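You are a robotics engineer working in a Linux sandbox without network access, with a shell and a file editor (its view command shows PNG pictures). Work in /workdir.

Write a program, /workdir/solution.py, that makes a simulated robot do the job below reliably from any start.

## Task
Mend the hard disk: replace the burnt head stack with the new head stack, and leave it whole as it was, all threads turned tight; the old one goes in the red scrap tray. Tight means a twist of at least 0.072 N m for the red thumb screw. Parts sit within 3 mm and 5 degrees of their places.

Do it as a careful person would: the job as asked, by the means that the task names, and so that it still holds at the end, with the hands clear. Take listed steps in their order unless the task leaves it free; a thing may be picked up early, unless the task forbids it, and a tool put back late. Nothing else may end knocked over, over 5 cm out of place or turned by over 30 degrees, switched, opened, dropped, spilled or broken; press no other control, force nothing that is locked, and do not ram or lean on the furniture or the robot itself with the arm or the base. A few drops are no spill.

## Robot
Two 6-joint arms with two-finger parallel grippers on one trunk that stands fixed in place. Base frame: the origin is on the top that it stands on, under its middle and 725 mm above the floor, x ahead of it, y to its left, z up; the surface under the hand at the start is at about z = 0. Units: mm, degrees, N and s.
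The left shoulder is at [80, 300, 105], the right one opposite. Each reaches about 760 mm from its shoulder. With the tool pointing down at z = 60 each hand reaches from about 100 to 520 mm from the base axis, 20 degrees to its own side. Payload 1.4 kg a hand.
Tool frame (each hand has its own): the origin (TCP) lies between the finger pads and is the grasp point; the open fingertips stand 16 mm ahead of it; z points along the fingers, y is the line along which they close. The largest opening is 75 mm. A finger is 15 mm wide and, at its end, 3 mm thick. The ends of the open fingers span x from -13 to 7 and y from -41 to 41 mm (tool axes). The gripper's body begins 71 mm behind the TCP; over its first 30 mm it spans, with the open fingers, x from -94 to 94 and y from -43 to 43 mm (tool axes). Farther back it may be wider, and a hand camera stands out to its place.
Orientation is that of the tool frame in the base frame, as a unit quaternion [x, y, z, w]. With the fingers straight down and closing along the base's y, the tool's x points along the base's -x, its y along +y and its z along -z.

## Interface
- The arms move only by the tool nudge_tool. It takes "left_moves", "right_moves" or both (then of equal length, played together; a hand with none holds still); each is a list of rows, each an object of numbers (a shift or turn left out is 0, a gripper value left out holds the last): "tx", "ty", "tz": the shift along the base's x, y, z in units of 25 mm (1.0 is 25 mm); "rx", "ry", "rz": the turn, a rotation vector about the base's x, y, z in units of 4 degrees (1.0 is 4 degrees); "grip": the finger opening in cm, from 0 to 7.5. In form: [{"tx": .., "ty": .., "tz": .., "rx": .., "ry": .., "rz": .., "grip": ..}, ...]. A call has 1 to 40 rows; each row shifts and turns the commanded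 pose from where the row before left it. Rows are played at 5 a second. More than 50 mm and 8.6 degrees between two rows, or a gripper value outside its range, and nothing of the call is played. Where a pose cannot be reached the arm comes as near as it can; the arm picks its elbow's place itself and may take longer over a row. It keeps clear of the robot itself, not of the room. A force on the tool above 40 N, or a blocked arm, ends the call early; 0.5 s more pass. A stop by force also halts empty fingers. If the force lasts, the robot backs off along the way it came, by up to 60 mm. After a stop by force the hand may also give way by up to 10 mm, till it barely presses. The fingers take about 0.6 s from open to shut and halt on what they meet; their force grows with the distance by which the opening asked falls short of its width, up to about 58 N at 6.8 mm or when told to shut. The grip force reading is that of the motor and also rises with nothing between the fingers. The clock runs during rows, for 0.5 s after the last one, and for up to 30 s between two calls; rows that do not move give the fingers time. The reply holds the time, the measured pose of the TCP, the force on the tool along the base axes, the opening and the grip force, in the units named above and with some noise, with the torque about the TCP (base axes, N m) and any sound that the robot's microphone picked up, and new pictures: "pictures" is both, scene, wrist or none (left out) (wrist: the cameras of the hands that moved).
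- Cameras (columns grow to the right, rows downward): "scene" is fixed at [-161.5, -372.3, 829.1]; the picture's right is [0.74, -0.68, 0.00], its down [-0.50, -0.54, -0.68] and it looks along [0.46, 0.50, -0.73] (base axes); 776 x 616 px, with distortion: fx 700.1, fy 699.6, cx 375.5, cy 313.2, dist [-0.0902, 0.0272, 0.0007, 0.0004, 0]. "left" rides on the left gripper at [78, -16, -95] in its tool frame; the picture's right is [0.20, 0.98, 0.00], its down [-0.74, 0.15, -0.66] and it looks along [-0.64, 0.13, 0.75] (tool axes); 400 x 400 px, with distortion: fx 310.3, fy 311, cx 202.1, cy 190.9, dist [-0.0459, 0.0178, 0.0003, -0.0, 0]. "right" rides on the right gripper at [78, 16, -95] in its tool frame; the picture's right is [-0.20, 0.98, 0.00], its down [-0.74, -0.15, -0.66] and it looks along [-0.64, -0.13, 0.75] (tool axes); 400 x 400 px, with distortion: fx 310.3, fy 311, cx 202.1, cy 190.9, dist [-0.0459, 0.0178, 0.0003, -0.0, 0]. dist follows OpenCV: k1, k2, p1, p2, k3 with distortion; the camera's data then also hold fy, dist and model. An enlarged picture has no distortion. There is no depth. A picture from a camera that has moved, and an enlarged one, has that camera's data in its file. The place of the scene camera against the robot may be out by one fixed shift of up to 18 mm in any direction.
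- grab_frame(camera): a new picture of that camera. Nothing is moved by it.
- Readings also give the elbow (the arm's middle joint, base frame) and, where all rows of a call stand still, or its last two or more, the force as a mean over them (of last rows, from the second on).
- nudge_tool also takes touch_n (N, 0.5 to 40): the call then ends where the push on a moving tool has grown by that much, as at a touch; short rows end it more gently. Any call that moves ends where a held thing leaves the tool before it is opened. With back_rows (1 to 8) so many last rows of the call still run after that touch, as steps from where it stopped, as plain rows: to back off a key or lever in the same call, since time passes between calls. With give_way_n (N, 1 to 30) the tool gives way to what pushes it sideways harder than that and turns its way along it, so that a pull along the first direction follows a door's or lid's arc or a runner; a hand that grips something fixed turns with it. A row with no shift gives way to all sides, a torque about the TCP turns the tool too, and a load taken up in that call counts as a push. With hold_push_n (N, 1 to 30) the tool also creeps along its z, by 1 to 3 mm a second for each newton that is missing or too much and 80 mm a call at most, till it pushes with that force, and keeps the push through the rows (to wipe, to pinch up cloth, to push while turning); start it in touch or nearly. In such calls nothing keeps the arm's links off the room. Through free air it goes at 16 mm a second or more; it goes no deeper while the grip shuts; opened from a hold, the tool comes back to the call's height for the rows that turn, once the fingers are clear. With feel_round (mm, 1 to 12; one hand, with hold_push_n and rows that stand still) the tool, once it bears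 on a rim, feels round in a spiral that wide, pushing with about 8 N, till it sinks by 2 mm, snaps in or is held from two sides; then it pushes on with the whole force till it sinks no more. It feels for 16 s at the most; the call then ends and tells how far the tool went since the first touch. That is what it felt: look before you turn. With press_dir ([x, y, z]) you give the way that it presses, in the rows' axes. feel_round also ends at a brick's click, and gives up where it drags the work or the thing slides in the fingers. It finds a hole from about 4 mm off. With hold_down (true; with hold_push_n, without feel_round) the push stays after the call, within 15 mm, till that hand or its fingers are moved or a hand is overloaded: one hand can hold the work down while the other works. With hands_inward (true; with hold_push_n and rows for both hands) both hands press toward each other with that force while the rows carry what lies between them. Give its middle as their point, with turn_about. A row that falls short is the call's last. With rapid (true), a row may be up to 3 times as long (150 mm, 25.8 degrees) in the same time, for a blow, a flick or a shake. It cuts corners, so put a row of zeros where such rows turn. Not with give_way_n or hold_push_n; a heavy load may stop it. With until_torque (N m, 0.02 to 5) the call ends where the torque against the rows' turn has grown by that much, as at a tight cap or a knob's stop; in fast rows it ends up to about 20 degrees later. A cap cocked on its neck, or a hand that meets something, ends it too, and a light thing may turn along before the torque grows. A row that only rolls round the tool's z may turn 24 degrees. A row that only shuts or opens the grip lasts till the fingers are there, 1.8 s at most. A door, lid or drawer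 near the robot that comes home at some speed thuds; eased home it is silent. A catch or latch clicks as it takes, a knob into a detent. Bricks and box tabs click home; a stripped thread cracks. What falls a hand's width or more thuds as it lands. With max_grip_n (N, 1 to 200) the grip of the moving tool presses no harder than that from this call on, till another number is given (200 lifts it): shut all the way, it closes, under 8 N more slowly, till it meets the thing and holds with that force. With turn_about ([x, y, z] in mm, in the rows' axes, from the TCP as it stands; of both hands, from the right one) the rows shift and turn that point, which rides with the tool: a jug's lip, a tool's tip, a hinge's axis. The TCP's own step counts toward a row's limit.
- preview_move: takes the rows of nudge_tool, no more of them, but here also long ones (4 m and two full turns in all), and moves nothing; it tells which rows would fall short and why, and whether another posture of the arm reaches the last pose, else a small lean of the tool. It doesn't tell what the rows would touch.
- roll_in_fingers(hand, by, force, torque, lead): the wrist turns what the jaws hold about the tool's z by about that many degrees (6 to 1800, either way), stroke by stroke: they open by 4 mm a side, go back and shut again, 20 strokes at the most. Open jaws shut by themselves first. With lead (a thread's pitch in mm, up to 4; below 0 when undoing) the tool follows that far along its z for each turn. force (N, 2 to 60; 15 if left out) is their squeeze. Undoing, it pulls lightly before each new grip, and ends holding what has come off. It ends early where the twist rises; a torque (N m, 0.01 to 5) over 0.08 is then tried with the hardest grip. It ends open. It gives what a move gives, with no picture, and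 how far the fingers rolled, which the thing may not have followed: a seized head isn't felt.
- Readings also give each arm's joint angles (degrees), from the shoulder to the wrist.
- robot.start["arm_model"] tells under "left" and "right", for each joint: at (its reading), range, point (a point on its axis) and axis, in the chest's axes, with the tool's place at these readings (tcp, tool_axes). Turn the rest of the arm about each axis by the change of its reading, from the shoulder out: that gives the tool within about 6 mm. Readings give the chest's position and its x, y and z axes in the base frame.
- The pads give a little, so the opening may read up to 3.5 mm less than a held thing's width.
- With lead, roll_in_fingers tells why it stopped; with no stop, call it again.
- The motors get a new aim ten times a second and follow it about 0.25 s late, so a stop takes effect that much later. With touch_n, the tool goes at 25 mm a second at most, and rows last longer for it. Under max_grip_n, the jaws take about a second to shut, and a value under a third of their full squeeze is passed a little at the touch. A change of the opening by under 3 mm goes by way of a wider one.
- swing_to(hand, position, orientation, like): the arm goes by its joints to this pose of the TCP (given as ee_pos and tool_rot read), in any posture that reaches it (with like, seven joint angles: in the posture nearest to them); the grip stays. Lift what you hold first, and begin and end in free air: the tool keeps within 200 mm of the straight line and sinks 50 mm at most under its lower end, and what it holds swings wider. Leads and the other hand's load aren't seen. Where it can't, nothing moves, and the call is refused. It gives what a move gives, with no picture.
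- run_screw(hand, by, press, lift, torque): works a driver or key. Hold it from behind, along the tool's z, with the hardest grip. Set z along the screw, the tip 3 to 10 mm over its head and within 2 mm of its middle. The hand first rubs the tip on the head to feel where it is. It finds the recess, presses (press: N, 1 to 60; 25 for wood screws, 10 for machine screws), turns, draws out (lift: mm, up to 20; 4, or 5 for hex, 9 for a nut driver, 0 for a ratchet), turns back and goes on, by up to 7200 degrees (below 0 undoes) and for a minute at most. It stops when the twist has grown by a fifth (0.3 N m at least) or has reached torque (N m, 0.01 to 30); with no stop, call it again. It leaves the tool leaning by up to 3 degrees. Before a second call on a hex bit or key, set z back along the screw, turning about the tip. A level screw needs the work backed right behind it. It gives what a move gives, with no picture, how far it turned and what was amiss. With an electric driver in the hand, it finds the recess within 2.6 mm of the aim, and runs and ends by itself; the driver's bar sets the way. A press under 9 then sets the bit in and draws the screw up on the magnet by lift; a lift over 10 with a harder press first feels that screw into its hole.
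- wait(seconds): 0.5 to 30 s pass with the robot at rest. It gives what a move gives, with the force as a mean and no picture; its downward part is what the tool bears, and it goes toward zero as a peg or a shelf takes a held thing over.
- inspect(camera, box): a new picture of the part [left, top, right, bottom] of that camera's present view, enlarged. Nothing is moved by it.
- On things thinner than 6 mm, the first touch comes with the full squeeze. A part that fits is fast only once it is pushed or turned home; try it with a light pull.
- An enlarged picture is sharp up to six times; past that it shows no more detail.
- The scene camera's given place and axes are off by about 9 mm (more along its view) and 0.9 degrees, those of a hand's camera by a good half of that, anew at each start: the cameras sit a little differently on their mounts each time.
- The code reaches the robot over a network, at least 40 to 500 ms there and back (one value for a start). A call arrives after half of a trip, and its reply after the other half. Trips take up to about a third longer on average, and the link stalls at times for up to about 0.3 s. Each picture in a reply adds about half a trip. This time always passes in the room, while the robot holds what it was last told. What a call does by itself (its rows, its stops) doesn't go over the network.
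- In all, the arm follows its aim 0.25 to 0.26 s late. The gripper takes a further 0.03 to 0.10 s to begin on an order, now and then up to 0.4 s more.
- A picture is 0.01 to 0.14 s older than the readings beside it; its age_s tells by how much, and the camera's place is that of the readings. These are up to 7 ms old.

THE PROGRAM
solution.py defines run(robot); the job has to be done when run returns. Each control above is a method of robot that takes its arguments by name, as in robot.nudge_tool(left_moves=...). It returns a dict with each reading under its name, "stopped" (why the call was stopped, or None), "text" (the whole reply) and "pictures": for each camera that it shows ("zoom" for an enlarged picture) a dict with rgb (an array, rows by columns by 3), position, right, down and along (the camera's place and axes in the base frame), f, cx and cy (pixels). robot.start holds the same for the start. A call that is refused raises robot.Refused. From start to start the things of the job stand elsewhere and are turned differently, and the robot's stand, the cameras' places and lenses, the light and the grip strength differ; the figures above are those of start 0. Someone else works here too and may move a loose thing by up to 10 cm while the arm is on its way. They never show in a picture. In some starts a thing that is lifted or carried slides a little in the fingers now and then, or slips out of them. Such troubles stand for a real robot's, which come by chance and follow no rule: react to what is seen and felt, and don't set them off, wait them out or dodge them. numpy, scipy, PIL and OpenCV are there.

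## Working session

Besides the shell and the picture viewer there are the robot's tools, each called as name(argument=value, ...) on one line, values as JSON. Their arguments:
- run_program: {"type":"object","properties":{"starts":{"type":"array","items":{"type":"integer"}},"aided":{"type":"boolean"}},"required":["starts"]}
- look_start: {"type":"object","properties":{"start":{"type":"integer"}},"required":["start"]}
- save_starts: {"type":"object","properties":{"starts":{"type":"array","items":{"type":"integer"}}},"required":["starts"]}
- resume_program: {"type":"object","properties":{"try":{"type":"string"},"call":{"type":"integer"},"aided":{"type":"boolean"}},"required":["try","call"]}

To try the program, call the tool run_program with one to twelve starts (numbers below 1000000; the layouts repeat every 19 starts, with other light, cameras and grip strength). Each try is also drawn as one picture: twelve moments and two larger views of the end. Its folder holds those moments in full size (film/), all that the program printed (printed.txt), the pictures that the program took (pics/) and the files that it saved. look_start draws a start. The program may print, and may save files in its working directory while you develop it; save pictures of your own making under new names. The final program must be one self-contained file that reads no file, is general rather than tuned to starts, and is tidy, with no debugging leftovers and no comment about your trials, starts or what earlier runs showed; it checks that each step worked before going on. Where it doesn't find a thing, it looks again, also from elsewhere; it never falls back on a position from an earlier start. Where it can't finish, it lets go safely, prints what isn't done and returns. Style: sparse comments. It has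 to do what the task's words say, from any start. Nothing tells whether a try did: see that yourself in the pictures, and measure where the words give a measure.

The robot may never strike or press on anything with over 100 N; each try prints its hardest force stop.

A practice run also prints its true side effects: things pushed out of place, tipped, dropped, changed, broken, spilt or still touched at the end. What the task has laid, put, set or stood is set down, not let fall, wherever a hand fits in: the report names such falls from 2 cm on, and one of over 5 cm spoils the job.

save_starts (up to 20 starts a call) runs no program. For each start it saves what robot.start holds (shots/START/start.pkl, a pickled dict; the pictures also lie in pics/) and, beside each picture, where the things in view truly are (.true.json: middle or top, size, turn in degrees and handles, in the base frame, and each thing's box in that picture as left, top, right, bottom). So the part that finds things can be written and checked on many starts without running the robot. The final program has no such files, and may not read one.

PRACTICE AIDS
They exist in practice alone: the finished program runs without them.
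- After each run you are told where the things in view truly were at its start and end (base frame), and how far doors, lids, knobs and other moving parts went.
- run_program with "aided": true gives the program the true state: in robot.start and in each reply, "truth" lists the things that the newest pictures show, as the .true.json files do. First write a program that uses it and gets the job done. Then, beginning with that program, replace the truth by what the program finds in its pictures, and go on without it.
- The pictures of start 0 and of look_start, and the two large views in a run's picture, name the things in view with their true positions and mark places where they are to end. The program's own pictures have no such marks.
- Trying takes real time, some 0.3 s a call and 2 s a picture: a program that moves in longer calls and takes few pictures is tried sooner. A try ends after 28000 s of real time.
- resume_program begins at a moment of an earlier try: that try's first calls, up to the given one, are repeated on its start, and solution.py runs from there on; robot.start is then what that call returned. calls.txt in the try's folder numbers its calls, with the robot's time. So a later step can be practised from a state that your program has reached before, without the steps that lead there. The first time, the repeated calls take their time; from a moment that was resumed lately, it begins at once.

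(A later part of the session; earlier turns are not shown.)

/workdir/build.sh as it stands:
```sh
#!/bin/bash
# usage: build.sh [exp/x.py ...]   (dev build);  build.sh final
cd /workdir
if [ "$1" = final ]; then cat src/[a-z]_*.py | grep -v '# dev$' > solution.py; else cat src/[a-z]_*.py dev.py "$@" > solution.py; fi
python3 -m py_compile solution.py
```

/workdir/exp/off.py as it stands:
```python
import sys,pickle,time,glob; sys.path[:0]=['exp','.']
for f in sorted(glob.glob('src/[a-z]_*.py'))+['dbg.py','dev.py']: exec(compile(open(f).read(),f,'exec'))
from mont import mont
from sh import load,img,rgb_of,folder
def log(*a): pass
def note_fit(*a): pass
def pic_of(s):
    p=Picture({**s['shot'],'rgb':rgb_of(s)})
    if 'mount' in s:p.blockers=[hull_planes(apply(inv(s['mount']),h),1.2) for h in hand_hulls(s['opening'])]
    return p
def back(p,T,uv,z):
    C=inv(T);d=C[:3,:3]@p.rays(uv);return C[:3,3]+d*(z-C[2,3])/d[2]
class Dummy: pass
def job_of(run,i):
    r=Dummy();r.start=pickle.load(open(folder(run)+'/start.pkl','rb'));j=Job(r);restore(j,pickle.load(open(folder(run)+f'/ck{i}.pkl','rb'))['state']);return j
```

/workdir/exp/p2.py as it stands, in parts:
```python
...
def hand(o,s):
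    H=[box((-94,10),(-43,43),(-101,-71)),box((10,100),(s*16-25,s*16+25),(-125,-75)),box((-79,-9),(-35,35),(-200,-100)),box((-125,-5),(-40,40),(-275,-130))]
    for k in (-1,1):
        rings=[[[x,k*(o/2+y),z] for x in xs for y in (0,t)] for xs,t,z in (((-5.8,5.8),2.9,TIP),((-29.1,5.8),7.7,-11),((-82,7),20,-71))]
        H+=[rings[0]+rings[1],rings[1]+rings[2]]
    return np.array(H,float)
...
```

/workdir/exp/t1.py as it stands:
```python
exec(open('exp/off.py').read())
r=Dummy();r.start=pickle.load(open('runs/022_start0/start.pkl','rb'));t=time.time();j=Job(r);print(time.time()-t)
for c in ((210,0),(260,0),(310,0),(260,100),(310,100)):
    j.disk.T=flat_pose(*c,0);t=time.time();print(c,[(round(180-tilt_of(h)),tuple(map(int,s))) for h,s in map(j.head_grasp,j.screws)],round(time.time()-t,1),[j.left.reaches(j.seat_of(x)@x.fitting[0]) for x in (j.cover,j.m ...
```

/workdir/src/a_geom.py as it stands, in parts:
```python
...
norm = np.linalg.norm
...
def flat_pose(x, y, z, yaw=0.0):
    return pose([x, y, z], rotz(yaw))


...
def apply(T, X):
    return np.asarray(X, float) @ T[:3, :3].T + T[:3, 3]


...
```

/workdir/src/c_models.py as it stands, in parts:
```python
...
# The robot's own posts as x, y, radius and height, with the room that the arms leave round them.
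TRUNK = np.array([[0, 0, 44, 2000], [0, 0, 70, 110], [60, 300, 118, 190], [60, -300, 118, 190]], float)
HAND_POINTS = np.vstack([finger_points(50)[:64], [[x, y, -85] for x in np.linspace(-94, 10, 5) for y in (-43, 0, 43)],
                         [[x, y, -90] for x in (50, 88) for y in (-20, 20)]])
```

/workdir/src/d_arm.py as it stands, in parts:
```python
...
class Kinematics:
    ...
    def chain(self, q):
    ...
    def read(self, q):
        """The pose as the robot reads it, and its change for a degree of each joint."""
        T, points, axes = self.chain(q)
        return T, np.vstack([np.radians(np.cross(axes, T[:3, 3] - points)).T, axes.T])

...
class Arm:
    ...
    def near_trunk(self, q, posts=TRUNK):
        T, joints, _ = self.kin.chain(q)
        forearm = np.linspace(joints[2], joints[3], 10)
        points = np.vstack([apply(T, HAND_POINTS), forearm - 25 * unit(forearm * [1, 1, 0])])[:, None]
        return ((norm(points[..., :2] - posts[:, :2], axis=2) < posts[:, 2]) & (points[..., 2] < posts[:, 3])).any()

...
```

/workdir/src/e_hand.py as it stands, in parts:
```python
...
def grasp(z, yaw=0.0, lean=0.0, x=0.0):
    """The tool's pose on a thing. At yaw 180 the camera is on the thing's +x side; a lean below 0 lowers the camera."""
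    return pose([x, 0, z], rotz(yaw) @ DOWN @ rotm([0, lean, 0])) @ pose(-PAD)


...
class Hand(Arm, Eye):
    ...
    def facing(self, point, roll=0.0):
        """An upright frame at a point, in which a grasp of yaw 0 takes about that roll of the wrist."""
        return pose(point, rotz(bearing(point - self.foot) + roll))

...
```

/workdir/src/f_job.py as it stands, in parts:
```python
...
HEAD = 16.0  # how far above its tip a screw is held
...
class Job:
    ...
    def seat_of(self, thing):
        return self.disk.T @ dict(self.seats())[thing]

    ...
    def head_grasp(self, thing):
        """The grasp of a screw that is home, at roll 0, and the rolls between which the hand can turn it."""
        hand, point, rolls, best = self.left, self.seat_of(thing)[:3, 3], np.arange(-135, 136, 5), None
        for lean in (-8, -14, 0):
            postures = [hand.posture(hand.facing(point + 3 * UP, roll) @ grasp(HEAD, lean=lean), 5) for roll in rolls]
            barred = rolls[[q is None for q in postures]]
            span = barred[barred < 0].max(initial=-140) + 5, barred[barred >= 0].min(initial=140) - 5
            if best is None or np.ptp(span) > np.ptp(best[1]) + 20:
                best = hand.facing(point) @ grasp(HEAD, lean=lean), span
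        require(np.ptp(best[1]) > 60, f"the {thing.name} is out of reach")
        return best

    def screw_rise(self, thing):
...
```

```bash
cd /workdir && cat exp/g2b.py; cat > exp/g2g.py <<'E'
exec(open('exp/g2b.py').read().split('def frames')[0])
import collections
print(collections.Counter((l[0],l[1]) for l in L))
for l in L:
    h=getattr(j,l[0]);T,joints,_=h.kin.chain(l[2])
    P=apply(T,HAND_POINTS);d=norm(P[:,:2]-[60,h.foot[1]],axis=1)
    if d.min()<150:
        k=d.argmin();print(l[0],l[1],l[2].round(),T[:3,3].round(),'min',round(d.min()),HAND_POINTS[k].round(),'z',round(P[k,2]))
E
python3 exp/g2g.py | head -90
```

```text
exec(open('exp/off.py').read())
from scipy.optimize import least_squares
r=Dummy();r.start=pickle.load(open('runs/022_start0/start.pkl','rb'));j=Job(r)
L=pickle.load(open('exp/bound.pkl','rb'))
def frames(k,q):
    T=np.eye(4);out=[]
    for p,a,t in zip(k.points,k.axes,q-k.q0):
        R=rotm(a*t);T=T@pose(p-R@p,R);out.append(T@pose(p))
    return out+[T@k.home]
F=np.array([frames(getattr(j,l[0]).kin,(l[2]+l[3])/2) for l in L]);sg=np.array([1 if l[0]=='left' else -1 for l in L]);foot=np.array([getattr(j,l[0]).foot for l in L])
# spheres: frame, xyz, r
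S0=[(2,[0,0,0],40),(2,[80,0,30],30),(2,[160,0,20],30),(3,[0,0,0],40),(4,[0,0,0],35),(4,[30,0,0],35),(6,[0,0,-120],35),(6,[78,-16,-95],15),(6,[-75,25,-85],22),(6,[-75,-25,-85],22),(6,[0,25,-85],22),(6,[0,-25,-85],22),(6,[0,40,5],8),(6,[0,-40,5],8),(6,[-60,55,-65],15),(6,[-60,-55,-65],15),(6,[0,55,-65],15),(6,[0,-55,-65],15)]
fr=[s[0] for s in S0];x0=np.r_[np.array([[*s[1],s[2]] for s in S0],float).ravel(),24,44,45,50,130]
def dist(x):
    S=x[:-5].reshape(-1,4);R1,R2,z2,R3,z3=x[-5:];R1=24;loc=np.tile(S[:,:3],(len(F),1,1));loc[:,7,1]*=sg
    P=np.einsum('nsij,nsj->nsi',F[:,fr,:3,:3],loc)+F[:,fr][...,:3,3];rho=norm(P[...,:2],axis=2);rf=norm((P-foot[:,None])[...,:2],axis=2)
    cyl=lambda a,b:np.hypot(a.clip(0),b.clip(0))+np.maximum(a,b).clip(None,0)
    return np.stack([rho-R1,cyl(rho-R2,P[...,2]-z2),np.where(np.array(fr)==6,cyl(rf-R3,P[...,2]-z3),1e4)],-1)-S[:,3][None,:,None]
f=lambda x:np.r_[dist(x).min((1,2))/2.5,(x-x0)/10]
x=least_squares(f,x0,loss='soft_l1').x;d=dist(x);m=d.min((1,2));print(np.percentile(m,[0,2,10,50,90,98,100]),x[-5:])
who=d.reshape(len(F),-1).argmin(1)
for i,s in enumerate(x[:-5].reshape(-1,4)):print(fr[i],s.round(),[(who==3*i+k).sum().item() for k in range(3)])
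for i in np.argsort(-abs(m))[:8]:print(m[i].round(),L[i][0],L[i][2].round(),L[i][4][:3,3].round(),divmod(who[i],3))
Counter({('left', 'pole'): 222, ('left', 'foot'): 121, ('right', 'pole'): 74, ('right', 'foot'): 43})
right foot [ 14. -10. 144.  68.  80.  18.] [ 115. -242.   36.] min 39 [ 88. -20. -90.] z 153
left foot [ 57. -29. 140.  74.  89. -74.] [151. 230.  65.] min 80 [-16. -43. -85.] z 154
left foot [  7. -43. 152.  58.  69. -52.] [173. 261.  31.] min 60 [ 10. -43. -85.] z 106
left foot [-25.  -9. 138.  74.  83.  17.] [140. 302.  57.] min 38 [ 88.  20. -90.] z 175
right foot [ 58. -15. 139.  61.  92.  73.] [ 109. -153.   31.] min 122 [ 10. -43. -85.] z 121
left foot [ 31. -23. 134.  79.  83.  50.] [115. 205.  89.] min 76 [ 10.  43. -85.] z 177
left foot [ 28.  -4. 134.  74.  94. -18.] [153. 280.  56.] min 53 [ 88. -20. -90.] z 175
left foot [ 52. -32. 148.  59. 114.  78.] [166. 209.  31.] min 88 [ 10.  43. -85.] z 105
right foot [ 20. -27. 141.  69.  94.  38.] [ 148. -252.   54.] min 64 [ 50. -20. -90.] z 145
left foot [ 40. -26. 146.  60.  90.  48.] [127. 201.  30.] min 78 [ 10.  43. -85.] z 115
left foot [ 48. -31. 150.  59.  90. -93.] [185. 226.  24.] min 90 [-42. -43. -85.] z 108
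right foot [ 30. -29. 137.  77.  91.  74.] [ 138. -209.   80.] min 84 [-16. -43. -85.] z 167
left foot [ 80. -35. 145.  58.  81. -71.] [103. 151.  50.] min 98 [ 10. -43. -85.] z 124
left foot [  7. -35. 138.  76. 114.  85.] [184. 313.  82.] min 77 [ 10.  43. -85.] z 156
right foot [ 64. -26. 147.  54. 102.  95.] [ 127. -144.   22.] min 117 [-42. -43. -85.] z 109
left foot [ 49. -15. 133.  75.  88. -18.] [130. 229.  72.] min 37 [ 88. -20. -90.] z 180
right pole [ 89. -20. 145.  32.  96.  22.] [ 66. -76.  25.] min 110 [ 88. -20. -90.] z 70
left foot [ 78.  -6. 133.  65.  92. -24.] [110. 174.  41.] min 76 [ 88. -20. -90.] z 149
left foot [ 57. -30. 134.  77.  88. -21.] [120. 227.  93.] min 28 [ 88. -20. -90.] z 184
right foot [ 26. -18. 134.  77.  94. -44.] [ 170. -293.   77.] min 80 [ 6. 28. 16.] z 66
left foot [-28. -29. 147.  58.  87.  56.] [193. 321.  35.] min 84 [ 10.  43. -85.] z 116
left foot [ 86. -17. 137.  66. 102. -39.] [129. 178.  61.] min 98 [ 88. -20. -90.] z 166
left foot [ 76. -19. 139.  47.  90.  -7.] [110. 122.  37.] min 78 [ 88. -20. -90.] z 106
right foot [ 19. -50. 154.  54. 103.  46.] [ 185. -265.   34.] min 63 [ 10. -43. -85.] z 102
left foot [ 53. -23. 147.  55.  88.  47.] [108. 174.  22.] min 90 [ 10.  43. -85.] z 105
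left foot [-40.  -9. 145.  65.  77.  19.] [145. 304.  29.] min 43 [ 88.  20. -90.] z 145
left foot [ 34. -27. 147.  66. 113. 103.] [180. 251.  28.] min 88 [-42.  43. -85.] z 123
left pole [ 78.   8. 121.  55.  83. -24.] [103.  74.  22.] min 149 [ 88. -20. -90.] z 114
right foot [ 39. -12. 145.  59.  93. -32.] [ 158. -264.   15.] min 67 [ 88.  20. -90.] z 123
left foot [ 76. -12. 143.  58.  99. -64.] [157. 185.  22.] min 113 [ 10. -43. -85.] z 110
left foot [  7. -30. 147.  66.  96.  23.] [139. 292.  37.] min 24 [ 88.  20. -90.] z 128
left foot [  1. -26. 143.  69.  91.  84.] [177. 256.  45.] min 90 [-16.  43. -85.] z 134
right foot [ 32.  -2. 133.  72. 100. -10.] [ 167. -277.   54.] min 56 [ 88.  20. -90.] z 170
left foot [ 34.  -8. 144.  64. 104. -32.] [165. 305.  28.] min 74 [  6. -31.  -4.] z 34
left foot [-14. -14. 142.  66.  87.  41.] [164. 288.  35.] min 75 [ 6. 28. 16.] z 24
right foot [ 15. -14. 135.  58.  94. -11.] [ 219. -279.   46.] min 68 [ 88.  20. -90.] z 134
left foot [ 76. -54. 145.  70. 105.  39.] [100. 209.  77.] min 32 [ 50.  20. -90.] z 139
left foot [ 49. -25. 145.  64.  89. -80.] [171. 233.  33.] min 93 [-16. -43. -85.] z 121
left foot [ 53. -19. 139.  64.  85. -40.] [146. 210.  45.] min 81 [ 88. -20. -90.] z 137
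right foot [ 66. -20. 133.  66.  96.  -7.] [ 137. -183.   74.] min 47 [ 88.  20. -90.] z 161
left foot [ 12. -26. 141.  71.  91. -99.] [199. 317.  53.] min 90 [-68. -43. -85.] z 142
right pole [ 83.   2. 120.  59.  87. -17.] [ 92. -79.  51.] min 136 [ 88.  20. -90.] z 142
left foot [ 16. -21. 132.  69.  85.  -5.] [182. 254.  78.] min 44 [ 88. -20. -90.] z 169
left foot [ 73. -52. 155.  55. 101.  39.] [ 99. 181.  35.] min 53 [ 50.  20. -90.] z 94
right foot [ 51. -43. 139.  73. 112.  70.] [ 156. -220.   91.] min 65 [ 10. -43. -85.] z 162
left foot [  21.  -31.  138.   78.   79. -109.] [184. 263.  73.] min 79 [-68. -43. -85.] z 171
left foot [ 58. -22. 145.  58.  89. -46.] [152. 208.  27.] min 90 [ 10. -43. -85.] z 112
left foot [  -9.  -28.  133.   87.   69. -110.] [175. 296.  92.] min 78 [-42. -43. -85.] z 190
right foot [ 42. -35. 136.  76. 102.  55.] [ 142. -226.   90.] min 63 [ 10. -43. -85.] z 174
left foot [ 33. -37. 143.  70.  90. -93.] [195. 263.  69.] min 81 [-42. -43. -85.] z 150
left foot [  2. -43. 142.  67.  91.  34.] [172. 275.  75.] min 53 [ 50.  20. -90.] z 149
left foot [ 11. -24. 142.  66.  94.  43.] [163. 262.  47.] min 78 [ 50.  20. -90.] z 139
right foot [ 70. -37. 142.  71.  89. -98.] [ 146. -183.   72.] min 83 [-68.  43. -85.] z 154
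left foot [ 39. -38. 152.  43.  81. -34.] [186. 193.  31.] min 71 [ 88. -20. -90.] z 75
left foot [ 78. -26. 136.  72.  97.  17.] [ 90. 199.  76.] min 21 [ 88.  20. -90.] z 168
left pole [ 87.   3. 114.  63.  88.   3.] [67. 66. 73.] min 146 [ 88.  20. -90.] z 162
left foot [ -6. -32. 137.  77.  90.  91.] [186. 270.  84.] min 82 [-42.  43. -85.] z 170
right foot [ 24. -39. 152.  58.  98.  32.] [ 155. -257.   27.] min 42 [ 88. -20. -90.] z 98
left pole [ 94. -17. 140.  34.  82. -25.] [40. 63. 36.] min 126 [ 88. -20. -90.] z 82
left foot [ 75. -15. 138.  60.  84. -28.] [101. 166.  39.] min 68 [ 88. -20. -90.] z 131
left pole [103. -13. 124.  59.  82. -20.] [ 4. 96. 87.] min 109 [ 88. -20. -90.] z 158
left foot [ -7. -34. 137.  79.  95.  18.] [134. 308.  89.] min 20 [ 88.  20. -90.] z 180
right foot [ 75. -32. 150.  57. 114.  70.] [ 121. -179.   25.] min 81 [ 10. -43. -85.] z 101
left pole [ 84.   2. 118.  60.  85.  -4.] [72. 74. 58.] min 139 [ 88. -20. -90.] z 150
left foot [ 37. -11. 136.  56.  84.  -3.] [178. 192.  36.] min 74 [ 88. -20. -90.] z 127
right pole [ 84.  -6. 129.  45.  90.  -7.] [ 89. -64.  42.] min 131 [ 88.  20. -90.] z 111
left foot [ 57. -17. 134.  77.  93. -41.] [144. 237.  77.] min 75 [  6. -28.  16.] z 67
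right foot [  7. -26. 143.  40.  84.  -4.] [ 261. -259.   49.] min 88 [ 88.  20. -90.] z 97
left foot [ 37.  -6. 133.  74.  77.  21.] [109. 196.  66.] min 68 [ 88.  20. -90.] z 182
left foot [ -6. -29. 134.  76.  92.  38.] [164. 289.  90.] min 66 [ 50.  20. -90.] z 181
left foot [ 98. -26. 143.  71. 113. -74.] [148. 178.  77.] min 90 [-42. -43. -85.] z 139
left pole [ 82.  -6. 135.  39.  90.  13.] [83. 70. 16.] min 124 [ 88.  20. -90.] z 85
right foot [ 23. -20. 139.  75.  70.  47.] [ 110. -186.   79.] min 80 [ 10. -43. -85.] z 159
left foot [ 28.   6. 135.  64.  95.   6.] [161. 257.  16.] min 67 [ 88.  20. -90.] z 136
left foot [ 23.  -6. 140.  70.  84.  10.] [119. 246.  41.] min 30 [ 88.  20. -90.] z 159
left foot [-10. -33. 144.  68.  85.  19.] [154. 288.  56.] min 31 [ 88.  20. -90.] z 144
right foot [ 25. -34. 148.  61.  90.  95.] [ 173. -201.   38.] min 91 [-42. -43. -85.] z 119
left foot [ 62. -34. 137.  59.  73. -30.] [110. 143.  89.] min 62 [ 88. -20. -90.] z 137
left foot [ 17. -11. 135.  69.  90. -22.] [173. 281.  53.] min 57 [ 88. -20. -90.] z 161
left foot [-17. -29. 145.  61.  88.  58.] [195. 295.  41.] min 85 [ 10.  43. -85.] z 123
right foot [ 22. -27. 146.  60.  91. -41.] [ 179. -287.   36.] min 78 [ 10.  43. -85.] z 119
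left foot [ 59. -15. 135.  72.  85.   9.] [ 95. 201.  64.] min 33 [ 88.  20. -90.] z 169
left foot [-37. -21. 148.  65.  69.  70.] [198. 279.  47.] min 87 [-42.  43. -85.] z 110
left foot [  7. -47. 144.  71.  94.  20.] [144. 287.  68.] min 17 [ 50.  20. -90.] z 146
right foot [ 52.   1. 134.  69.  84.   2.] [ 109. -207.   37.] min 58 [ 88. -20. -90.] z 153
left foot [ 31. -23. 134.  79.  80.  11.] [111. 226.  92.] min 21 [ 88.  20. -90.] z 195
left foot [ 45. -15. 141.  53.  92. -26.] [182. 213.  23.] min 72 [ 88. -20. -90.] z 112
left foot [ 45. -15. 140.  57.  87. -29.] [167. 210.  29.] min 70 [ 88. -20. -90.] z 120
right foot [ 38. -23. 147.  58.  91.  63.] [ 135. -194.   21.] min 89 [ 10. -43. -85.] z 107Traceback (most recent call last):
  File "/workdir/exp/g2g.py", line 8, in <module>
    k=d.argmin();print(l[0],l[1],l[2].round(),T[:3,3].round(),'min',round(d.min()),HAND_POINTS[k].round(),'z',round(P[k,2]))
                 ~~~~~^^^^^^^^^^^^^^^^^^^^^^^^^^^^^^^^^^^^^^^^^^^^^^^^^^^^^^^^^^^^^^^^^^^^^^^^^^^^^^^^^^^^^^^^^^^^^^^^^^^^^^
BrokenPipeError: [Errno 32] Broken pipe
```

```bash
cd /workdir && cat > exp/g2g.py <<'E'
exec(open('exp/g2b.py').read().split('def frames')[0])
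rows=[]
for l in L:
    h=getattr(j,l[0]);T,joints,_=h.kin.chain(l[2])
    if h.near_trunk(l[2],TRUNK[:2]):continue
    P=apply(T,HAND_POINTS);d=norm(P[:,:2]-[60,h.foot[1]],axis=1)
    rows.append([d[:64].min(),d[64:-4].min(),d[-4:].min(),P[-4:,2].min(),P[64:-4,2].min()])
rows=np.array(rows);print(len(rows))
for rb in (100,105,110,118,125):
  for rc in (0,70,80,90,100):
    for zc in (110,130,150,190):
      un=rows[~((rows[:,0]<rb)|(rows[:,1]<rb)|((rows[:,2]<rc)&(rows[:,3]<zc)))];print(rb,rc,zc,len(un),end=' | ')
    print()
print(rows[~((rows[:,0]<118)|(rows[:,1]<118))].round())
j.disk.T=flat_pose(260,100,0);h=j.left
for lean in (-8,0,8):
  for roll in (-60,-30,0,30,60):
    T=h.facing(j.seat_of(j.screws[0])[:3,3],roll)@grasp(HEAD,lean=lean);P=apply(T,HAND_POINTS);d=norm(P[:,:2]-[60,h.foot[1]],axis=1);print(lean,roll,np.round([d[:64].min(),d[64:-4].min(),d[-4:].min(),P[-4:,2].min(),P[64:-4,2].min()]))
E
python3 exp/g2g.py
```

```text
185
100 0 110 55 | 100 0 130 55 | 100 0 150 55 | 100 0 190 55 | 
100 70 110 55 | 100 70 130 51 | 100 70 150 47 | 100 70 190 43 | 
100 80 110 52 | 100 80 130 43 | 100 80 150 37 | 100 80 190 33 | 
100 90 110 46 | 100 90 130 37 | 100 90 150 31 | 100 90 190 27 | 
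100 100 110 46 | 100 100 130 37 | 100 100 150 31 | 100 100 190 26 | 
105 0 110 50 | 105 0 130 50 | 105 0 150 50 | 105 0 190 50 | 
105 70 110 50 | 105 70 130 48 | 105 70 150 44 | 105 70 190 40 | 
105 80 110 48 | 105 80 130 42 | 105 80 150 36 | 105 80 190 32 | 
105 90 110 42 | 105 90 130 36 | 105 90 150 30 | 105 90 190 26 | 
105 100 110 42 | 105 100 130 36 | 105 100 150 30 | 105 100 190 26 | 
110 0 110 48 | 110 0 130 48 | 110 0 150 48 | 110 0 190 48 | 
110 70 110 48 | 110 70 130 46 | 110 70 150 43 | 110 70 190 40 | 
110 80 110 46 | 110 80 130 40 | 110 80 150 35 | 110 80 190 32 | 
110 90 110 40 | 110 90 130 34 | 110 90 150 29 | 110 90 190 26 | 
110 100 110 40 | 110 100 130 34 | 110 100 150 29 | 110 100 190 26 | 
118 0 110 38 | 118 0 130 38 | 118 0 150 38 | 118 0 190 38 | 
118 70 110 38 | 118 70 130 38 | 118 70 150 37 | 118 70 190 34 | 
118 80 110 36 | 118 80 130 33 | 118 80 150 31 | 118 80 190 28 | 
118 90 110 30 | 118 90 130 27 | 118 90 150 25 | 118 90 190 22 | 
118 100 110 30 | 118 100 130 27 | 118 100 150 25 | 118 100 190 22 | 
125 0 110 34 | 125 0 130 34 | 125 0 150 34 | 125 0 190 34 | 
125 70 110 34 | 125 70 130 34 | 125 70 150 33 | 125 70 190 32 | 
125 80 110 32 | 125 80 130 30 | 125 80 150 28 | 125 80 190 27 | 
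125 90 110 26 | 125 90 130 24 | 125 90 150 22 | 125 90 190 21 | 
125 100 110 26 | 125 100 130 24 | 125 100 150 22 | 125 100 190 21 | 
[[123. 122. 151. 118. 111.]
 [385. 383. 408. 139.  74.]
 [296. 291. 279. 130. 123.]
 [175. 157.  78. 106. 117.]
 [214. 210. 149. 108. 100.]
 [147. 142.  68. 134. 128.]
 [128. 125.  47. 161. 154.]
 [166. 160. 185. 159. 152.]
 [223. 259. 196. 127.  61.]
 [126. 120.  44. 166. 159.]
 [273. 278. 242. 158. 122.]
 [415. 411. 335. 102.  95.]
 [281. 282. 246. 153. 118.]
 [155. 150.  74. 123. 115.]
 [401. 394. 377. 127. 121.]
 [196. 161.  88.  94. 120.]
 [128. 120.  72. 112. 106.]
 [215. 209. 162. 125. 118.]
 [137. 134.  56. 155. 148.]
 [220. 215. 147. 123. 117.]
 [193. 159.  86. 103. 130.]
 [193. 160.  87.  78. 105.]
 [367. 369. 358. 124.  87.]
 [221. 235. 176. 144. 107.]
 [186. 174. 232. 126. 120.]
 [408. 394. 433. 136.  72.]
 [187. 153.  82. 105. 131.]
 [168. 147.  72. 124. 134.]
 [152. 147.  75. 110. 104.]
 [152. 148.  70. 132. 127.]
 [315. 298. 308.  88.  99.]
 [410. 409. 440. 110. 102.]
 [411. 398. 401. 114. 124.]
 [213. 230. 155. 160. 124.]
 [177. 157.  81.  91. 102.]
 [205. 200. 131. 125. 118.]
 [190. 157.  83. 101. 127.]
 [314. 284. 238.  99. 123.]]
-8 -60 [173. 157. 158. 126. 132.]
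-8 -30 [184. 167. 113. 126. 132.]
-8 0 [199. 183. 107. 126. 132.]
-8 30 [184. 166. 113. 126. 132.]
-8 60 [173. 157. 158. 126. 132.]
0 -60 [175. 164. 159. 139. 134.]
0 -30 [186. 179. 123. 139. 134.]
0 0 [202. 196. 120. 139. 134.]
0 30 [186. 179. 123. 139. 134.]
0 60 [175. 164. 159. 139. 134.]
8 -60 [177. 172. 161. 145. 120.]
8 -30 [188. 191. 134. 145. 120.]
8 0 [201. 209. 134. 145. 120.]
8 30 [188. 191. 134. 145. 120.]
8 60 [177. 172. 161. 145. 120.]
```

```bash
cd /workdir && sed -i 's/\[60, 300, 118, 190\], \[60, -300, 118, 190\]/[60, 300, 98, 190], [60, -300, 98, 190]/' src/c_models.py && sed -i 's/for lean in (-8, -14, 0):/for lean in (-8, -14, 0, 8):/' src/f_job.py && python3 exp/t1.py && cat > exp/r_full.py <<'E'
E
./build.sh exp/r_full.py && wc solution.py
```

```text
0.31020355224609375
(210, 0) [(8, (-115, 115)), (8, (-115, 115)), (8, (-115, 115)), (8, (-115, 115))] 3.0 [True, True, True] True
(260, 0) [(8, (-115, 115)), (8, (-115, 115)), (8, (-115, 115)), (8, (-115, 115))] 3.2 [True, True, True] True
(310, 0) [(8, (-115, 115)), (8, (-110, 110)), (8, (-115, 115)), (8, (-115, 115))] 3.1 [True, True, True] True
(260, 100) [(8, (-130, 130)), (8, (-115, 115)), (8, (-115, 115)), (8, (-115, 115))] 2.9 [True, True, True] True
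(310, 100) [(8, (-115, 115)), (8, (-115, 115)), (8, (-115, 115)), (8, (-115, 115))] 3.0 [True, True, True] True
 1660  9066 77255 solution.py
```

```bash
cd /workdir && python3 - <<'E'
s=open('src/f_job.py').read()
s=s.replace("""                best = hand.facing(point) @ grasp(HEAD, lean=lean), span
""","""                best = hand.facing(point) @ grasp(HEAD, lean=lean), span
            if np.ptp(best[1]) > 190:
                break
""")
open('src/f_job.py','w').write(s)
E
./build.sh exp/r_full.py
```

```text
(no output)
```

run_program(starts=[0,3], aided=true)

```text
start 0: the program ran to its end; ended at 341 s after 183 calls; force stops 0; side effects: hd screw is still touched; picture: runs/023_start0/film.png
truly, at the start (base frame, mm): new head stack middle [102.0, 44.0, 7.0], turned 82.0 degrees; hard disk cover middle [260.0, 0.0, 32.0], turned -90.0 degrees; red thumb screw middle [194.0, 44.0, 34.0], turned -90.0 degrees; red thumb screw middle [326.0, 43.0, 34.0], turned -90.0 degrees; red thumb screw middle [194.0, -43.0, 34.0], turned -90.0 degrees; red thumb screw middle [326.0, -44.0, 34.0], turned -90.0 degrees; red scrap tray top [395.0, 160.0, 4.0], turned -90.0 degrees; slim laptop drive middle [415.0, -350.0, 23.0], turned -90.0 degrees; red scrap tray middle [395.0, 160.0, 12.0], turned -90.0 degrees; yellow shock pad middle [410.0, -445.0, 3.0], turned -96.0 degrees; orange sealing frame middle [252.0, -355.0, 7.0], turned -88.0 degrees; screw holder middle [290.0, 165.0, 6.0], turned -90.0 degrees; head stack stand middle [208.0, 165.0, 12.0], turned -90.0 degrees; rugged case shell middle [260.0, -520.0, 23.0], turned -90.0 degrees; portable drive leaflet middle [584.0, -520.0, 133.0], turned -90.0 degrees; hard disk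 leaflet middle [573.0, -45.0, 133.0], turned -89.0 degrees
truly, at the end (base frame, mm): new head stack middle [130.0, 104.0, 7.0], turned 29.0 degrees; hard disk cover middle [251.0, 37.0, 37.0], turned -146.0 degrees; red thumb screw middle [185.0, 610.0, 92.0], turned -37.0 degrees; red thumb screw middle [324.0, 6.0, 37.0], turned -146.0 degrees; red thumb screw middle [178.0, 68.0, 41.0], turned -146.0 degrees; red thumb screw middle [251.0, -42.0, 35.0], turned -146.0 degrees; red scrap tray top [395.0, 160.0, 4.0], turned -90.0 degrees; folded teal t-shirt middle [224.0, 578.0, 29.0], turned -89.0 degrees; folded teal t-shirt middle [231.0, 581.0, 9.0], turned -91.0 degrees; rugged case lid middle [252.0, -685.0, 6.0], turned -92.0 degrees; rugged case shell middle [260.0, -520.0, 23.0], turned -90.0 degrees; orange sealing frame middle [252.0, -355.0, 7.0], turned -88.0 degrees; yellow shock pad middle [410.0, -445.0, 3.0], turned -96.0 degrees; slim laptop drive middle [415.0, -350.0, 23.0], turned -90.0 degrees; portable drive leaflet middle [584.0, -520.0, 133.0], turned -90.0 degrees
Trouble in the step 'take out screw 1': the screw 1 does not go into its place.
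Not done: take out screw 1; take out screw 2; take out screw 3; take out screw 4; take off the cover; take off the magnet; put the burnt head stack in the tray; fit the new head stack; fit the magnet; fit the cover; fit and tighten screw 1; fit and tighten screw 2; fit and tighten screw 3; fit and tighten screw 4.

start 3: the program ran to its end; ended at 315 s after 133 calls; force stops 0; side effects: none; picture: runs/023_start3/film.png
truly, at the start (base frame, mm): new head stack middle [267.0, -53.0, 7.0], turned -31.0 degrees; hard disk cover middle [260.0, 100.0, 32.0], turned -90.0 degrees; red thumb screw middle [194.0, 144.0, 34.0], turned -90.0 degrees; red thumb screw middle [326.0, 143.0, 34.0], turned -90.0 degrees; red thumb screw middle [194.0, 57.0, 34.0], turned -90.0 degrees; red thumb screw middle [326.0, 56.0, 34.0], turned -90.0 degrees; red scrap tray top [419.0, 122.0, 4.0], turned 93.0 degrees; slim laptop drive middle [415.0, -250.0, 23.0], turned -90.0 degrees; drive rest middle [415.0, -250.0, 9.0], turned -90.0 degrees; yellow shock pad middle [410.0, -345.0, 3.0], turned -96.0 degrees; screw holder middle [290.0, 265.0, 6.0], turned -90.0 degrees; bridge board middle [390.0, -420.0, 8.0], turned -85.0 degrees; orange sealing frame middle [252.0, -255.0, 7.0], turned -88.0 degrees; red scrap tray middle [419.0, 122.0, 12.0], turned 93.0 degrees; rugged case shell middle [260.0, -420.0, 23.0], turned -90.0 degrees; head stack stand middle [208.0, 265.0, 12.0], turned -90.0 degrees
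truly, at the end (base frame, mm): new head stack middle [267.0, -53.0, 7.0], turned -31.0 degrees; hard disk cover middle [260.0, 100.0, 32.0], turned -90.0 degrees; red thumb screw middle [286.0, 217.0, 15.0], turned 137.0 degrees; red thumb screw middle [326.0, 144.0, 34.0], turned -90.0 degrees; red thumb screw middle [194.0, 56.0, 34.0], turned -90.0 degrees; red thumb screw middle [287.0, 249.0, 15.0], turned 88.0 degrees; red scrap tray top [419.0, 122.0, 4.0], turned 93.0 degrees; folded teal t-shirt middle [224.0, 678.0, 29.0], turned -89.0 degrees; folded teal t-shirt middle [231.0, 681.0, 9.0], turned -91.0 degrees; rugged case lid middle [252.0, -585.0, 6.0], turned -92.0 degrees; rugged case shell middle [260.0, -420.0, 23.0], turned -90.0 degrees; bridge board middle [390.0, -420.0, 8.0], turned -85.0 degrees; head stack stand middle [208.0, 265.0, 12.0], turned -90.0 degrees; yellow shock pad middle [410.0, -345.0, 3.0], turned -96.0 degrees; orange sealing frame middle [252.0, -255.0, 7.0], turned -88.0 degrees; screw holder middle [287.0, 265.0, 6.0], turned -92.0 degrees
Trouble in the step 'take out screw 3': a move was refused: row 4 steps farther than a row can; nothing moved.
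Not done: take out screw 3; take out screw 4; take off the cover; take off the magnet; put the burnt head stack in the tray; fit the new head stack; fit the magnet; fit the cover; fit and tighten screw 1; fit and tighten screw 2; fit and tighten screw 3; fit and tighten screw 4.
```

```bash
cd /workdir; cat runs/023_start0/log.txt | cut -c1-150
```

```text
STEP 0 find the disk calls 0 clock 0.0 #-1
mount left [ 1.21 -0.97  0.98 -0.02 -0.11 -0.19] 0.97 #1
mount right [-1.54  4.46 -2.39  0.01 -0.17  0.04] 0.95 #3
  spot disk [(0.78, [276.0, 13.0]), (0.67, [277.0, 13.0]), (0.33, [235.0, 13.0]), (0.32, [418.0, 208.0]), (0.3, [436.0, 162.0])] #9
  measure scene disk 0.84 390 [-13.58 -12.21  26.7    0.91  -0.29  -0.11] #10
  spot screw holder [(0.99, [293.0, 165.0]), (0.66, [293.0, 135.0]), (0.65, [293.0, 198.0]), (0.5, [293.0, 186.0]), (0.44, [293.0, 228.0])] #10
  measure scene screw holder 1.0 176 [ 2.07 -1.   -1.68  0.31 -0.09 -0.06] #11
  spot tray [(1.0, [399.0, 159.0]), (0.58, [272.0, 12.0]), (0.51, [235.0, 159.0]), (0.51, [399.0, 182.0]), (0.5, [396.0, 122.0])] #11
  measure scene tray 0.99 152 [ 3.66 -2.13 -5.38  0.07 -0.05 -0.07] #12
  spot stand [(1.0, [212.0, 167.0]), (0.83, [215.0, 405.0]), (0.8, [293.0, 405.0]), (0.77, [262.0, 405.0]), (0.75, [322.0, 405.0])] #12
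  measure scene stand 1.0 132 [ 1.04  0.1  -1.18  0.1  -0.15 -0.05] #13
  spot new head stack [(0.94, [106.0, 55.0]), (0.67, [189.0, -29.0]), (0.66, [210.0, -51.0]), (0.65, [188.0, -30.0]), (0.63, [210.0, -51.0])] #13
  measure scene new head stack 0.97 204 [ 1.43  0.34  2.26 -0.13  0.23  1.25] #14
  measure left disk 0.74 270 [-4.64 -5.57 -0.89 -0.96  0.42  4.25] #15
  sight left 0.83 253 [-1.75  0.65 -0.79 -0.8   0.67  4.22] #16
  sight left 0.77 220 [ 0.73 -0.07 -0.45 -0.06  0.01 -0.05] #17
  sight left 0.91 292 [ 0.89 -0.76  0.78 -0.36 -0.15  0.1 ] #18
STEP 1 lay the new head stack ready calls 27 clock None #18
  measure left new head stack 0.99 205 [-1.2  -0.6  -0.05  0.82 -0.43 -0.02] #19
ways 10 [0.51, 0.76, 0.81, 0.98, 1.02] #20
shift left [  0.   0.  12.   0. -24.   0.] to [135. 105.] -171.11 #20
  measure left new head stack 0.95 199 [-2.34 -0.36  0.7  -0.35  0.01  0.37] #21
  measure left new head stack 0.95 195 [ 0.29 -1.07 -0.39 -0.34  0.15 -0.19] #22
   settle [ 0.   13.04  0.   -0.08 -0.53 -0.04] -0.05 #22
   settle [ 0.   13.04  0.   -0.07  0.16 -0.05] -0.07 #22
  measure left new head stack 0.92 182 [ 0.12  0.23  0.26 -0.19 -0.16  0.01] #23
   settle [ 0.    1.21  0.   -0.54  0.16 -0.06] -0.08 #23
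   settle [ 0.    0.29  0.   -0.61  0.07 -0.07] -0.09 #23
 close new head stack 13.9 34.6 [-0.24 -0.17 12.4 ] #23
  hold new head stack 0.92 140 [ 0.2  -0.3   0.07 -0.18 -0.01 -0.02] 13.9 #24
  hold new head stack 0.86 130 [ 0.47  0.21 -0.64 -0.34  1.09  0.44] 13.9 #25
  down [2.35 0.62 1.27] #25
  down [2.33 0.51 0.75] #25
  measure left new head stack 0.95 190 [-1.23 -0.96  1.44  0.04 -0.13 -1.1 ] #26
  measure left new head stack 1.0 208 [ 1.3   1.68  0.03  1.24 -0.06  0.23] #27
STEP 2 find the screw holder calls 55 clock None #27
  measure left screw holder 1.0 176 [-0.34 -0.46  1.47 -0.33 -0.06 -0.06] #28
STEP 3 take out screw 1 calls 57 clock None #28
  sight left 0.98 242 [-1.21  0.05  1.16 -0.08  0.14 -0.09] #29
  sight left 0.95 187 [ 0.39  0.94  0.23 -0.12 -0.18  0.02] #30
  measure left screw 1 0.82 128 [ 0.39  0.01  0.37 -0.36  0.05  0.  ] #31
 rise screw 1 [0.39 0.01 0.37] #31
   settle [0.   0.2  0.   0.16 0.11 0.1 ] 0.12 #31
  stroke [1.42 0.58 0.4 ] #31
  stroke [0.92 0.56 0.35] #31
  stroke [ 0.27  0.47 -0.07] #31
  stroke [ 0.51  0.36 -0.62] #31
  stroke [-0.38 -0.32  0.37] #31
  stroke [ 0.21 -0.43  0.04] #31
  stroke [ 0.11 -0.15  0.91] #31
  stroke [ 0.31 -0.51  0.12] #31
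  stroke [-0.66  0.12 -0.37] #31
  sight left 0.96 194 [ 0.2   0.9   0.1   0.12 -0.15  0.08] #32
  measure left screw 1 0.83 130 [ 0.23  0.02 -0.12 -0.1  -0.01  0.  ] #33
 rise screw 1 [0.23 0.02 2.93] #33
   settle [ 0.   -0.28  0.    0.31  0.86  0.16] 0.21 #33
   settle [ 0.   -0.22  0.    0.1   0.93  0.17] 0.22 #33
   settle [ 0.   -0.14  0.    0.21  0.41  0.2 ] 0.26 #33
 close screw 1 13.6 28.2 [-0.28 -0.15 15.99] #33
  measure left cover 0.88 135 [ 0.24 -0.26  0.9   0.39  0.24 -0.38] #34
 host lifted 1.47 #34
  hold screw 1 0.82 72 [-0.96 -0.12  0.01 -0.07  3.73  0.02] 13.6 #35
  hold screw 1 0.68 62 [ 0.42 -0.32  0.87 -1.5   3.77  0.  ] 13.6 #36
  measure left screw holder 1.0 121 [-1.14  1.21 -0.94  0.01 -0.03 -0.01] #37
  hold screw 1 0.65 59 [-0.06  0.22  0.49  0.21  1.57 -0.  ] 13.6 #38
  measure left screw holder 0.99 113 [ 0.26 -0.66  0.   -0.06 -0.01  0.03] #39
   settle [ 0.    5.09  0.    1.21  0.9  -0.03] -0.04 #39
   settle [ 0.    5.28  0.   -0.63 -0.55 -0.07] -0.09 #39
   settle [ 0.    5.37  0.   -0.36 -0.24 -0.06] -0.08 #39
   settle [ 0.    5.3   0.   -0.12 -0.15 -0.08] -0.1 #39
 peck [0. 0. 0.] [0.9  0.13 3.31 0.21 0.02 0.09] -4.69 #39
 home [ 0.45  0.4   2.74  0.14  0.03 -0.01] #39
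  hold screw 1 0.67 62 [0.23 0.26 0.29 0.58 0.   0.  ] 13.6 #40
  measure left screw holder 0.99 111 [ 1.02  1.48  0.21 -0.05  0.02 -0.64] #41
   settle [0.   3.27 0.   3.24 0.31 0.02] 0.03 #41
   settle [ 0.    3.2   0.    0.26 -0.16 -0.02] -0.02 #41
   settle [ 0.    3.29  0.    0.31 -0.21 -0.02] -0.03 #41
   settle [ 0.    3.31  0.   -0.84  0.03 -0.  ] -0.0 #41
   settle [ 0.    3.34  0.   -0.6  -0.2  -0.02] -0.03 #41
   settle [ 0.    3.43  0.   -0.6  -0.27 -0.06] -0.07 #41
   settle [ 0.    3.5   0.   -0.34 -0.39 -0.04] -0.06 #41
 peck [0. 0. 0.] [ 0.52  0.21  5.06  0.97 -1.87  0.02] -2.94 #41
 home [-0.78 -0.01  2.97  0.58  0.13 -0.01] #41
  hold screw 1 0.68 59 [-0.87  0.04 -0.04  0.32  3.04 -0.  ] 13.6 #42
  measure left screw holder 0.96 109 [ 0.28  0.5  -0.11  0.04  0.03 -0.32] #43
   settle [ 0.    3.84  0.    3.46 -0.72  0.06] 0.07 #43
   settle [ 0.    3.81  0.    1.3  -1.    0.03] 0.04 #43
   settle [ 0.    3.96  0.   -0.29  0.17 -0.02] -0.02 #43
   settle [ 0.    4.07  0.   -0.2   0.25  0.01] 0.02 #43
   settle [ 0.    4.1   0.   -0.14  0.18  0.03] 0.04 #43
 peck [1. 0. 0.] [ 0.57  0.27  9.34  1.14  2.05 -0.  ] 1.34 #43
  hold screw 1 0.69 63 [ 0.73 -0.09 -0.19 -0.09 -3.15 -0.01] 13.6 #44
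  measure left screw holder 1.0 117 [ 0.53 -0.04  0.1  -0.06 -0.03 -0.06] #45
   settle [ 0.    5.45  0.    0.34 -1.22 -0.07] -0.09 #45
   settle [ 0.    5.39  0.   -0.15 -0.13 -0.05] -0.06 #45
 peck [-1.  0.  0.] [ 0.33 -0.2   4.65  0.4  -4.01  0.05] -3.35 #45
 home [-1.38 -0.17  2.71  0.04  0.36  0.03] #45
  hold screw 1 0.69 64 [ 0.14  0.24  0.28  0.7   0.3  -0.  ] 13.6 #46
  measure left screw holder 0.96 108 [ 0.26 -0.32 -0.17  0.03  0.04  0.06] #47
   settle [ 0.    3.83  0.    1.99 -0.05 -0.02] -0.03 #47
   settle [ 0.    3.8   0.    1.25 -0.21 -0.04] -0.05 #47
   settle [ 0.    3.96  0.   -0.1  -0.41 -0.01] -0.02 #47
   settle [ 0.    3.94  0.    0.06 -0.31 -0.04] -0.05 #47
   settle [ 0.    3.94  0.    0.1  -0.13 -0.05] -0.06 #47
 peck [0. 1. 0.] [ 0.36  0.64  4.58  0.89 -1.08  0.13] -3.42 #47
 home [-0.44  0.74  3.13  0.2   0.19  0.1 ] #47
  hold screw 1 0.67 63 [ 0.09  0.24  0.09  0.4  -0.15  0.  ] 13.6 #48
  measure left screw holder 0.99 115 [ 0.63  0.69  0.02  0.02  0.06 -0.51] #49
   settle [ 0.    3.76  0.    1.64  0.17 -0.06] -0.08 #49
   settle [ 0.    3.83  0.    0.4   0.31 -0.05] -0.06 #49
   settle [ 0.    3.77  0.   -0.84 -0.14 -0.06] -0.08 #49
   settle [ 0.    3.9   0.    0.06 -0.07 -0.06] -0.07 #49
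 peck [-0. -1.  0.] [-0.52 -1.03  9.64  0.21 -0.17  0.12] 1.64 #49
  hold screw 1 0.67 63 [ 0.05  0.07  0.02  0.25 -0.11  0.  ] 13.6 #50
  measure left screw holder 0.97 106 [-0.47 -0.28  0.27 -0.13 -0.03 -0.13] #51
   settle [ 0.    2.92  0.    1.03 -1.66 -0.01] -0.02 #51
   settle [ 0.    2.87  0.    0.76 -0.56 -0.05] -0.06 #51
   settle [ 0.    2.86  0.    0.76 -0.45 -0.07] -0.09 #51
   settle [ 0.    2.72  0.   -0.18 -0.23 -0.11] -0.13 #51
   settle [ 0.    2.78  0.   -0.02  0.   -0.11] -0.14 #51
 peck [1.27 1.27 0.  ] [ 0.52  0.96  9.07  0.97 -0.1   0.12] 1.07 #51
  hold screw 1 0.7 64 [-0.25 -0.09 -0.5   0.18 -0.57  0.  ] 13.6 #52
  measure left screw holder 1.0 111 [ 0.34  0.27 -0.51  0.04  0.03  0.08] #53
   settle [ 0.    2.13  0.    0.2  -0.16 -0.01] -0.02 #53
   settle [ 0.    2.05  0.   -0.18 -0.27 -0.05] -0.06 #53
   settle [ 0.    2.08  0.   -0.07 -0.23 -0.07] -0.08 #53
   settle [ 0.    2.09  0.   -0.03 -0.05 -0.05] -0.06 #53
 peck [-1.27 -1.27  0.  ] [ 0.44 -1.25  3.39  0.32 -1.64  0.1 ] -4.61 #53
 home [-0.83 -0.56  2.91  0.17  0.07 -0.01] #53
  hold screw 1 0.66 61 [ 0.13 -0.01  0.23 -0.23  0.24 -0.  ] 13.6 #54
  measure left screw holder 1.0 114 [ 1.45  0.14  0.14  0.04  0.04 -0.18] #55
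   settle [0.   4.   0.   0.96 1.08 0.  ] 0.0 #55
   settle [0.   4.07 0.   0.83 0.92 0.01] 0.02 #55
   settle [ 0.    3.93  0.    0.79 -0.55  0.03] 0.04 #55
   settle [ 0.    4.16  0.   -0.24 -0.79  0.01] 0.01 #55
   settle [ 0.    4.15  0.   -0.05 -0.52 -0.01] -0.01 #55
   settle [ 0.    4.1   0.   -0.19 -0.35 -0.04] -0.05 #55
   settle [ 0.    4.19  0.   -0.15 -0.19 -0.06] -0.07 #55
 peck [-1.27  1.27  0.  ] [ 0.83  0.92  3.81 -0.36 -1.05  0.04] -4.19 #55
 home [-0.36  1.28  3.09 -0.04  0.23 -0.09] #55
  hold screw 1 0.72 63 [ 0.1  -0.48 -1.9  -0.03 -7.02  0.04] 13.6 #56
  measure left screw holder 1.0 113 [ 0.34  1.24 -0.05 -0.1  -0.09 -0.85] #57
   settle [ 0.    2.95  0.    1.96 -0.18  0.01] 0.01 #57
   settle [ 0.    2.99  0.    0.05 -0.32 -0.01] -0.01 #57
   settle [ 0.    3.04  0.    0.2  -0.09 -0.02] -0.02 #57
   settle [ 0.    3.12  0.    0.13 -0.14  0.01] 0.01 #57
 peck [ 1.27 -1.27  0.  ] [ 0.93 -1.17  7.75  0.16 -7.24 -0.01] -0.25 #57
FAIL take out screw 1 the screw 1 does not go into its place #57
END clock 341.4 cpu 19.67 #57
```

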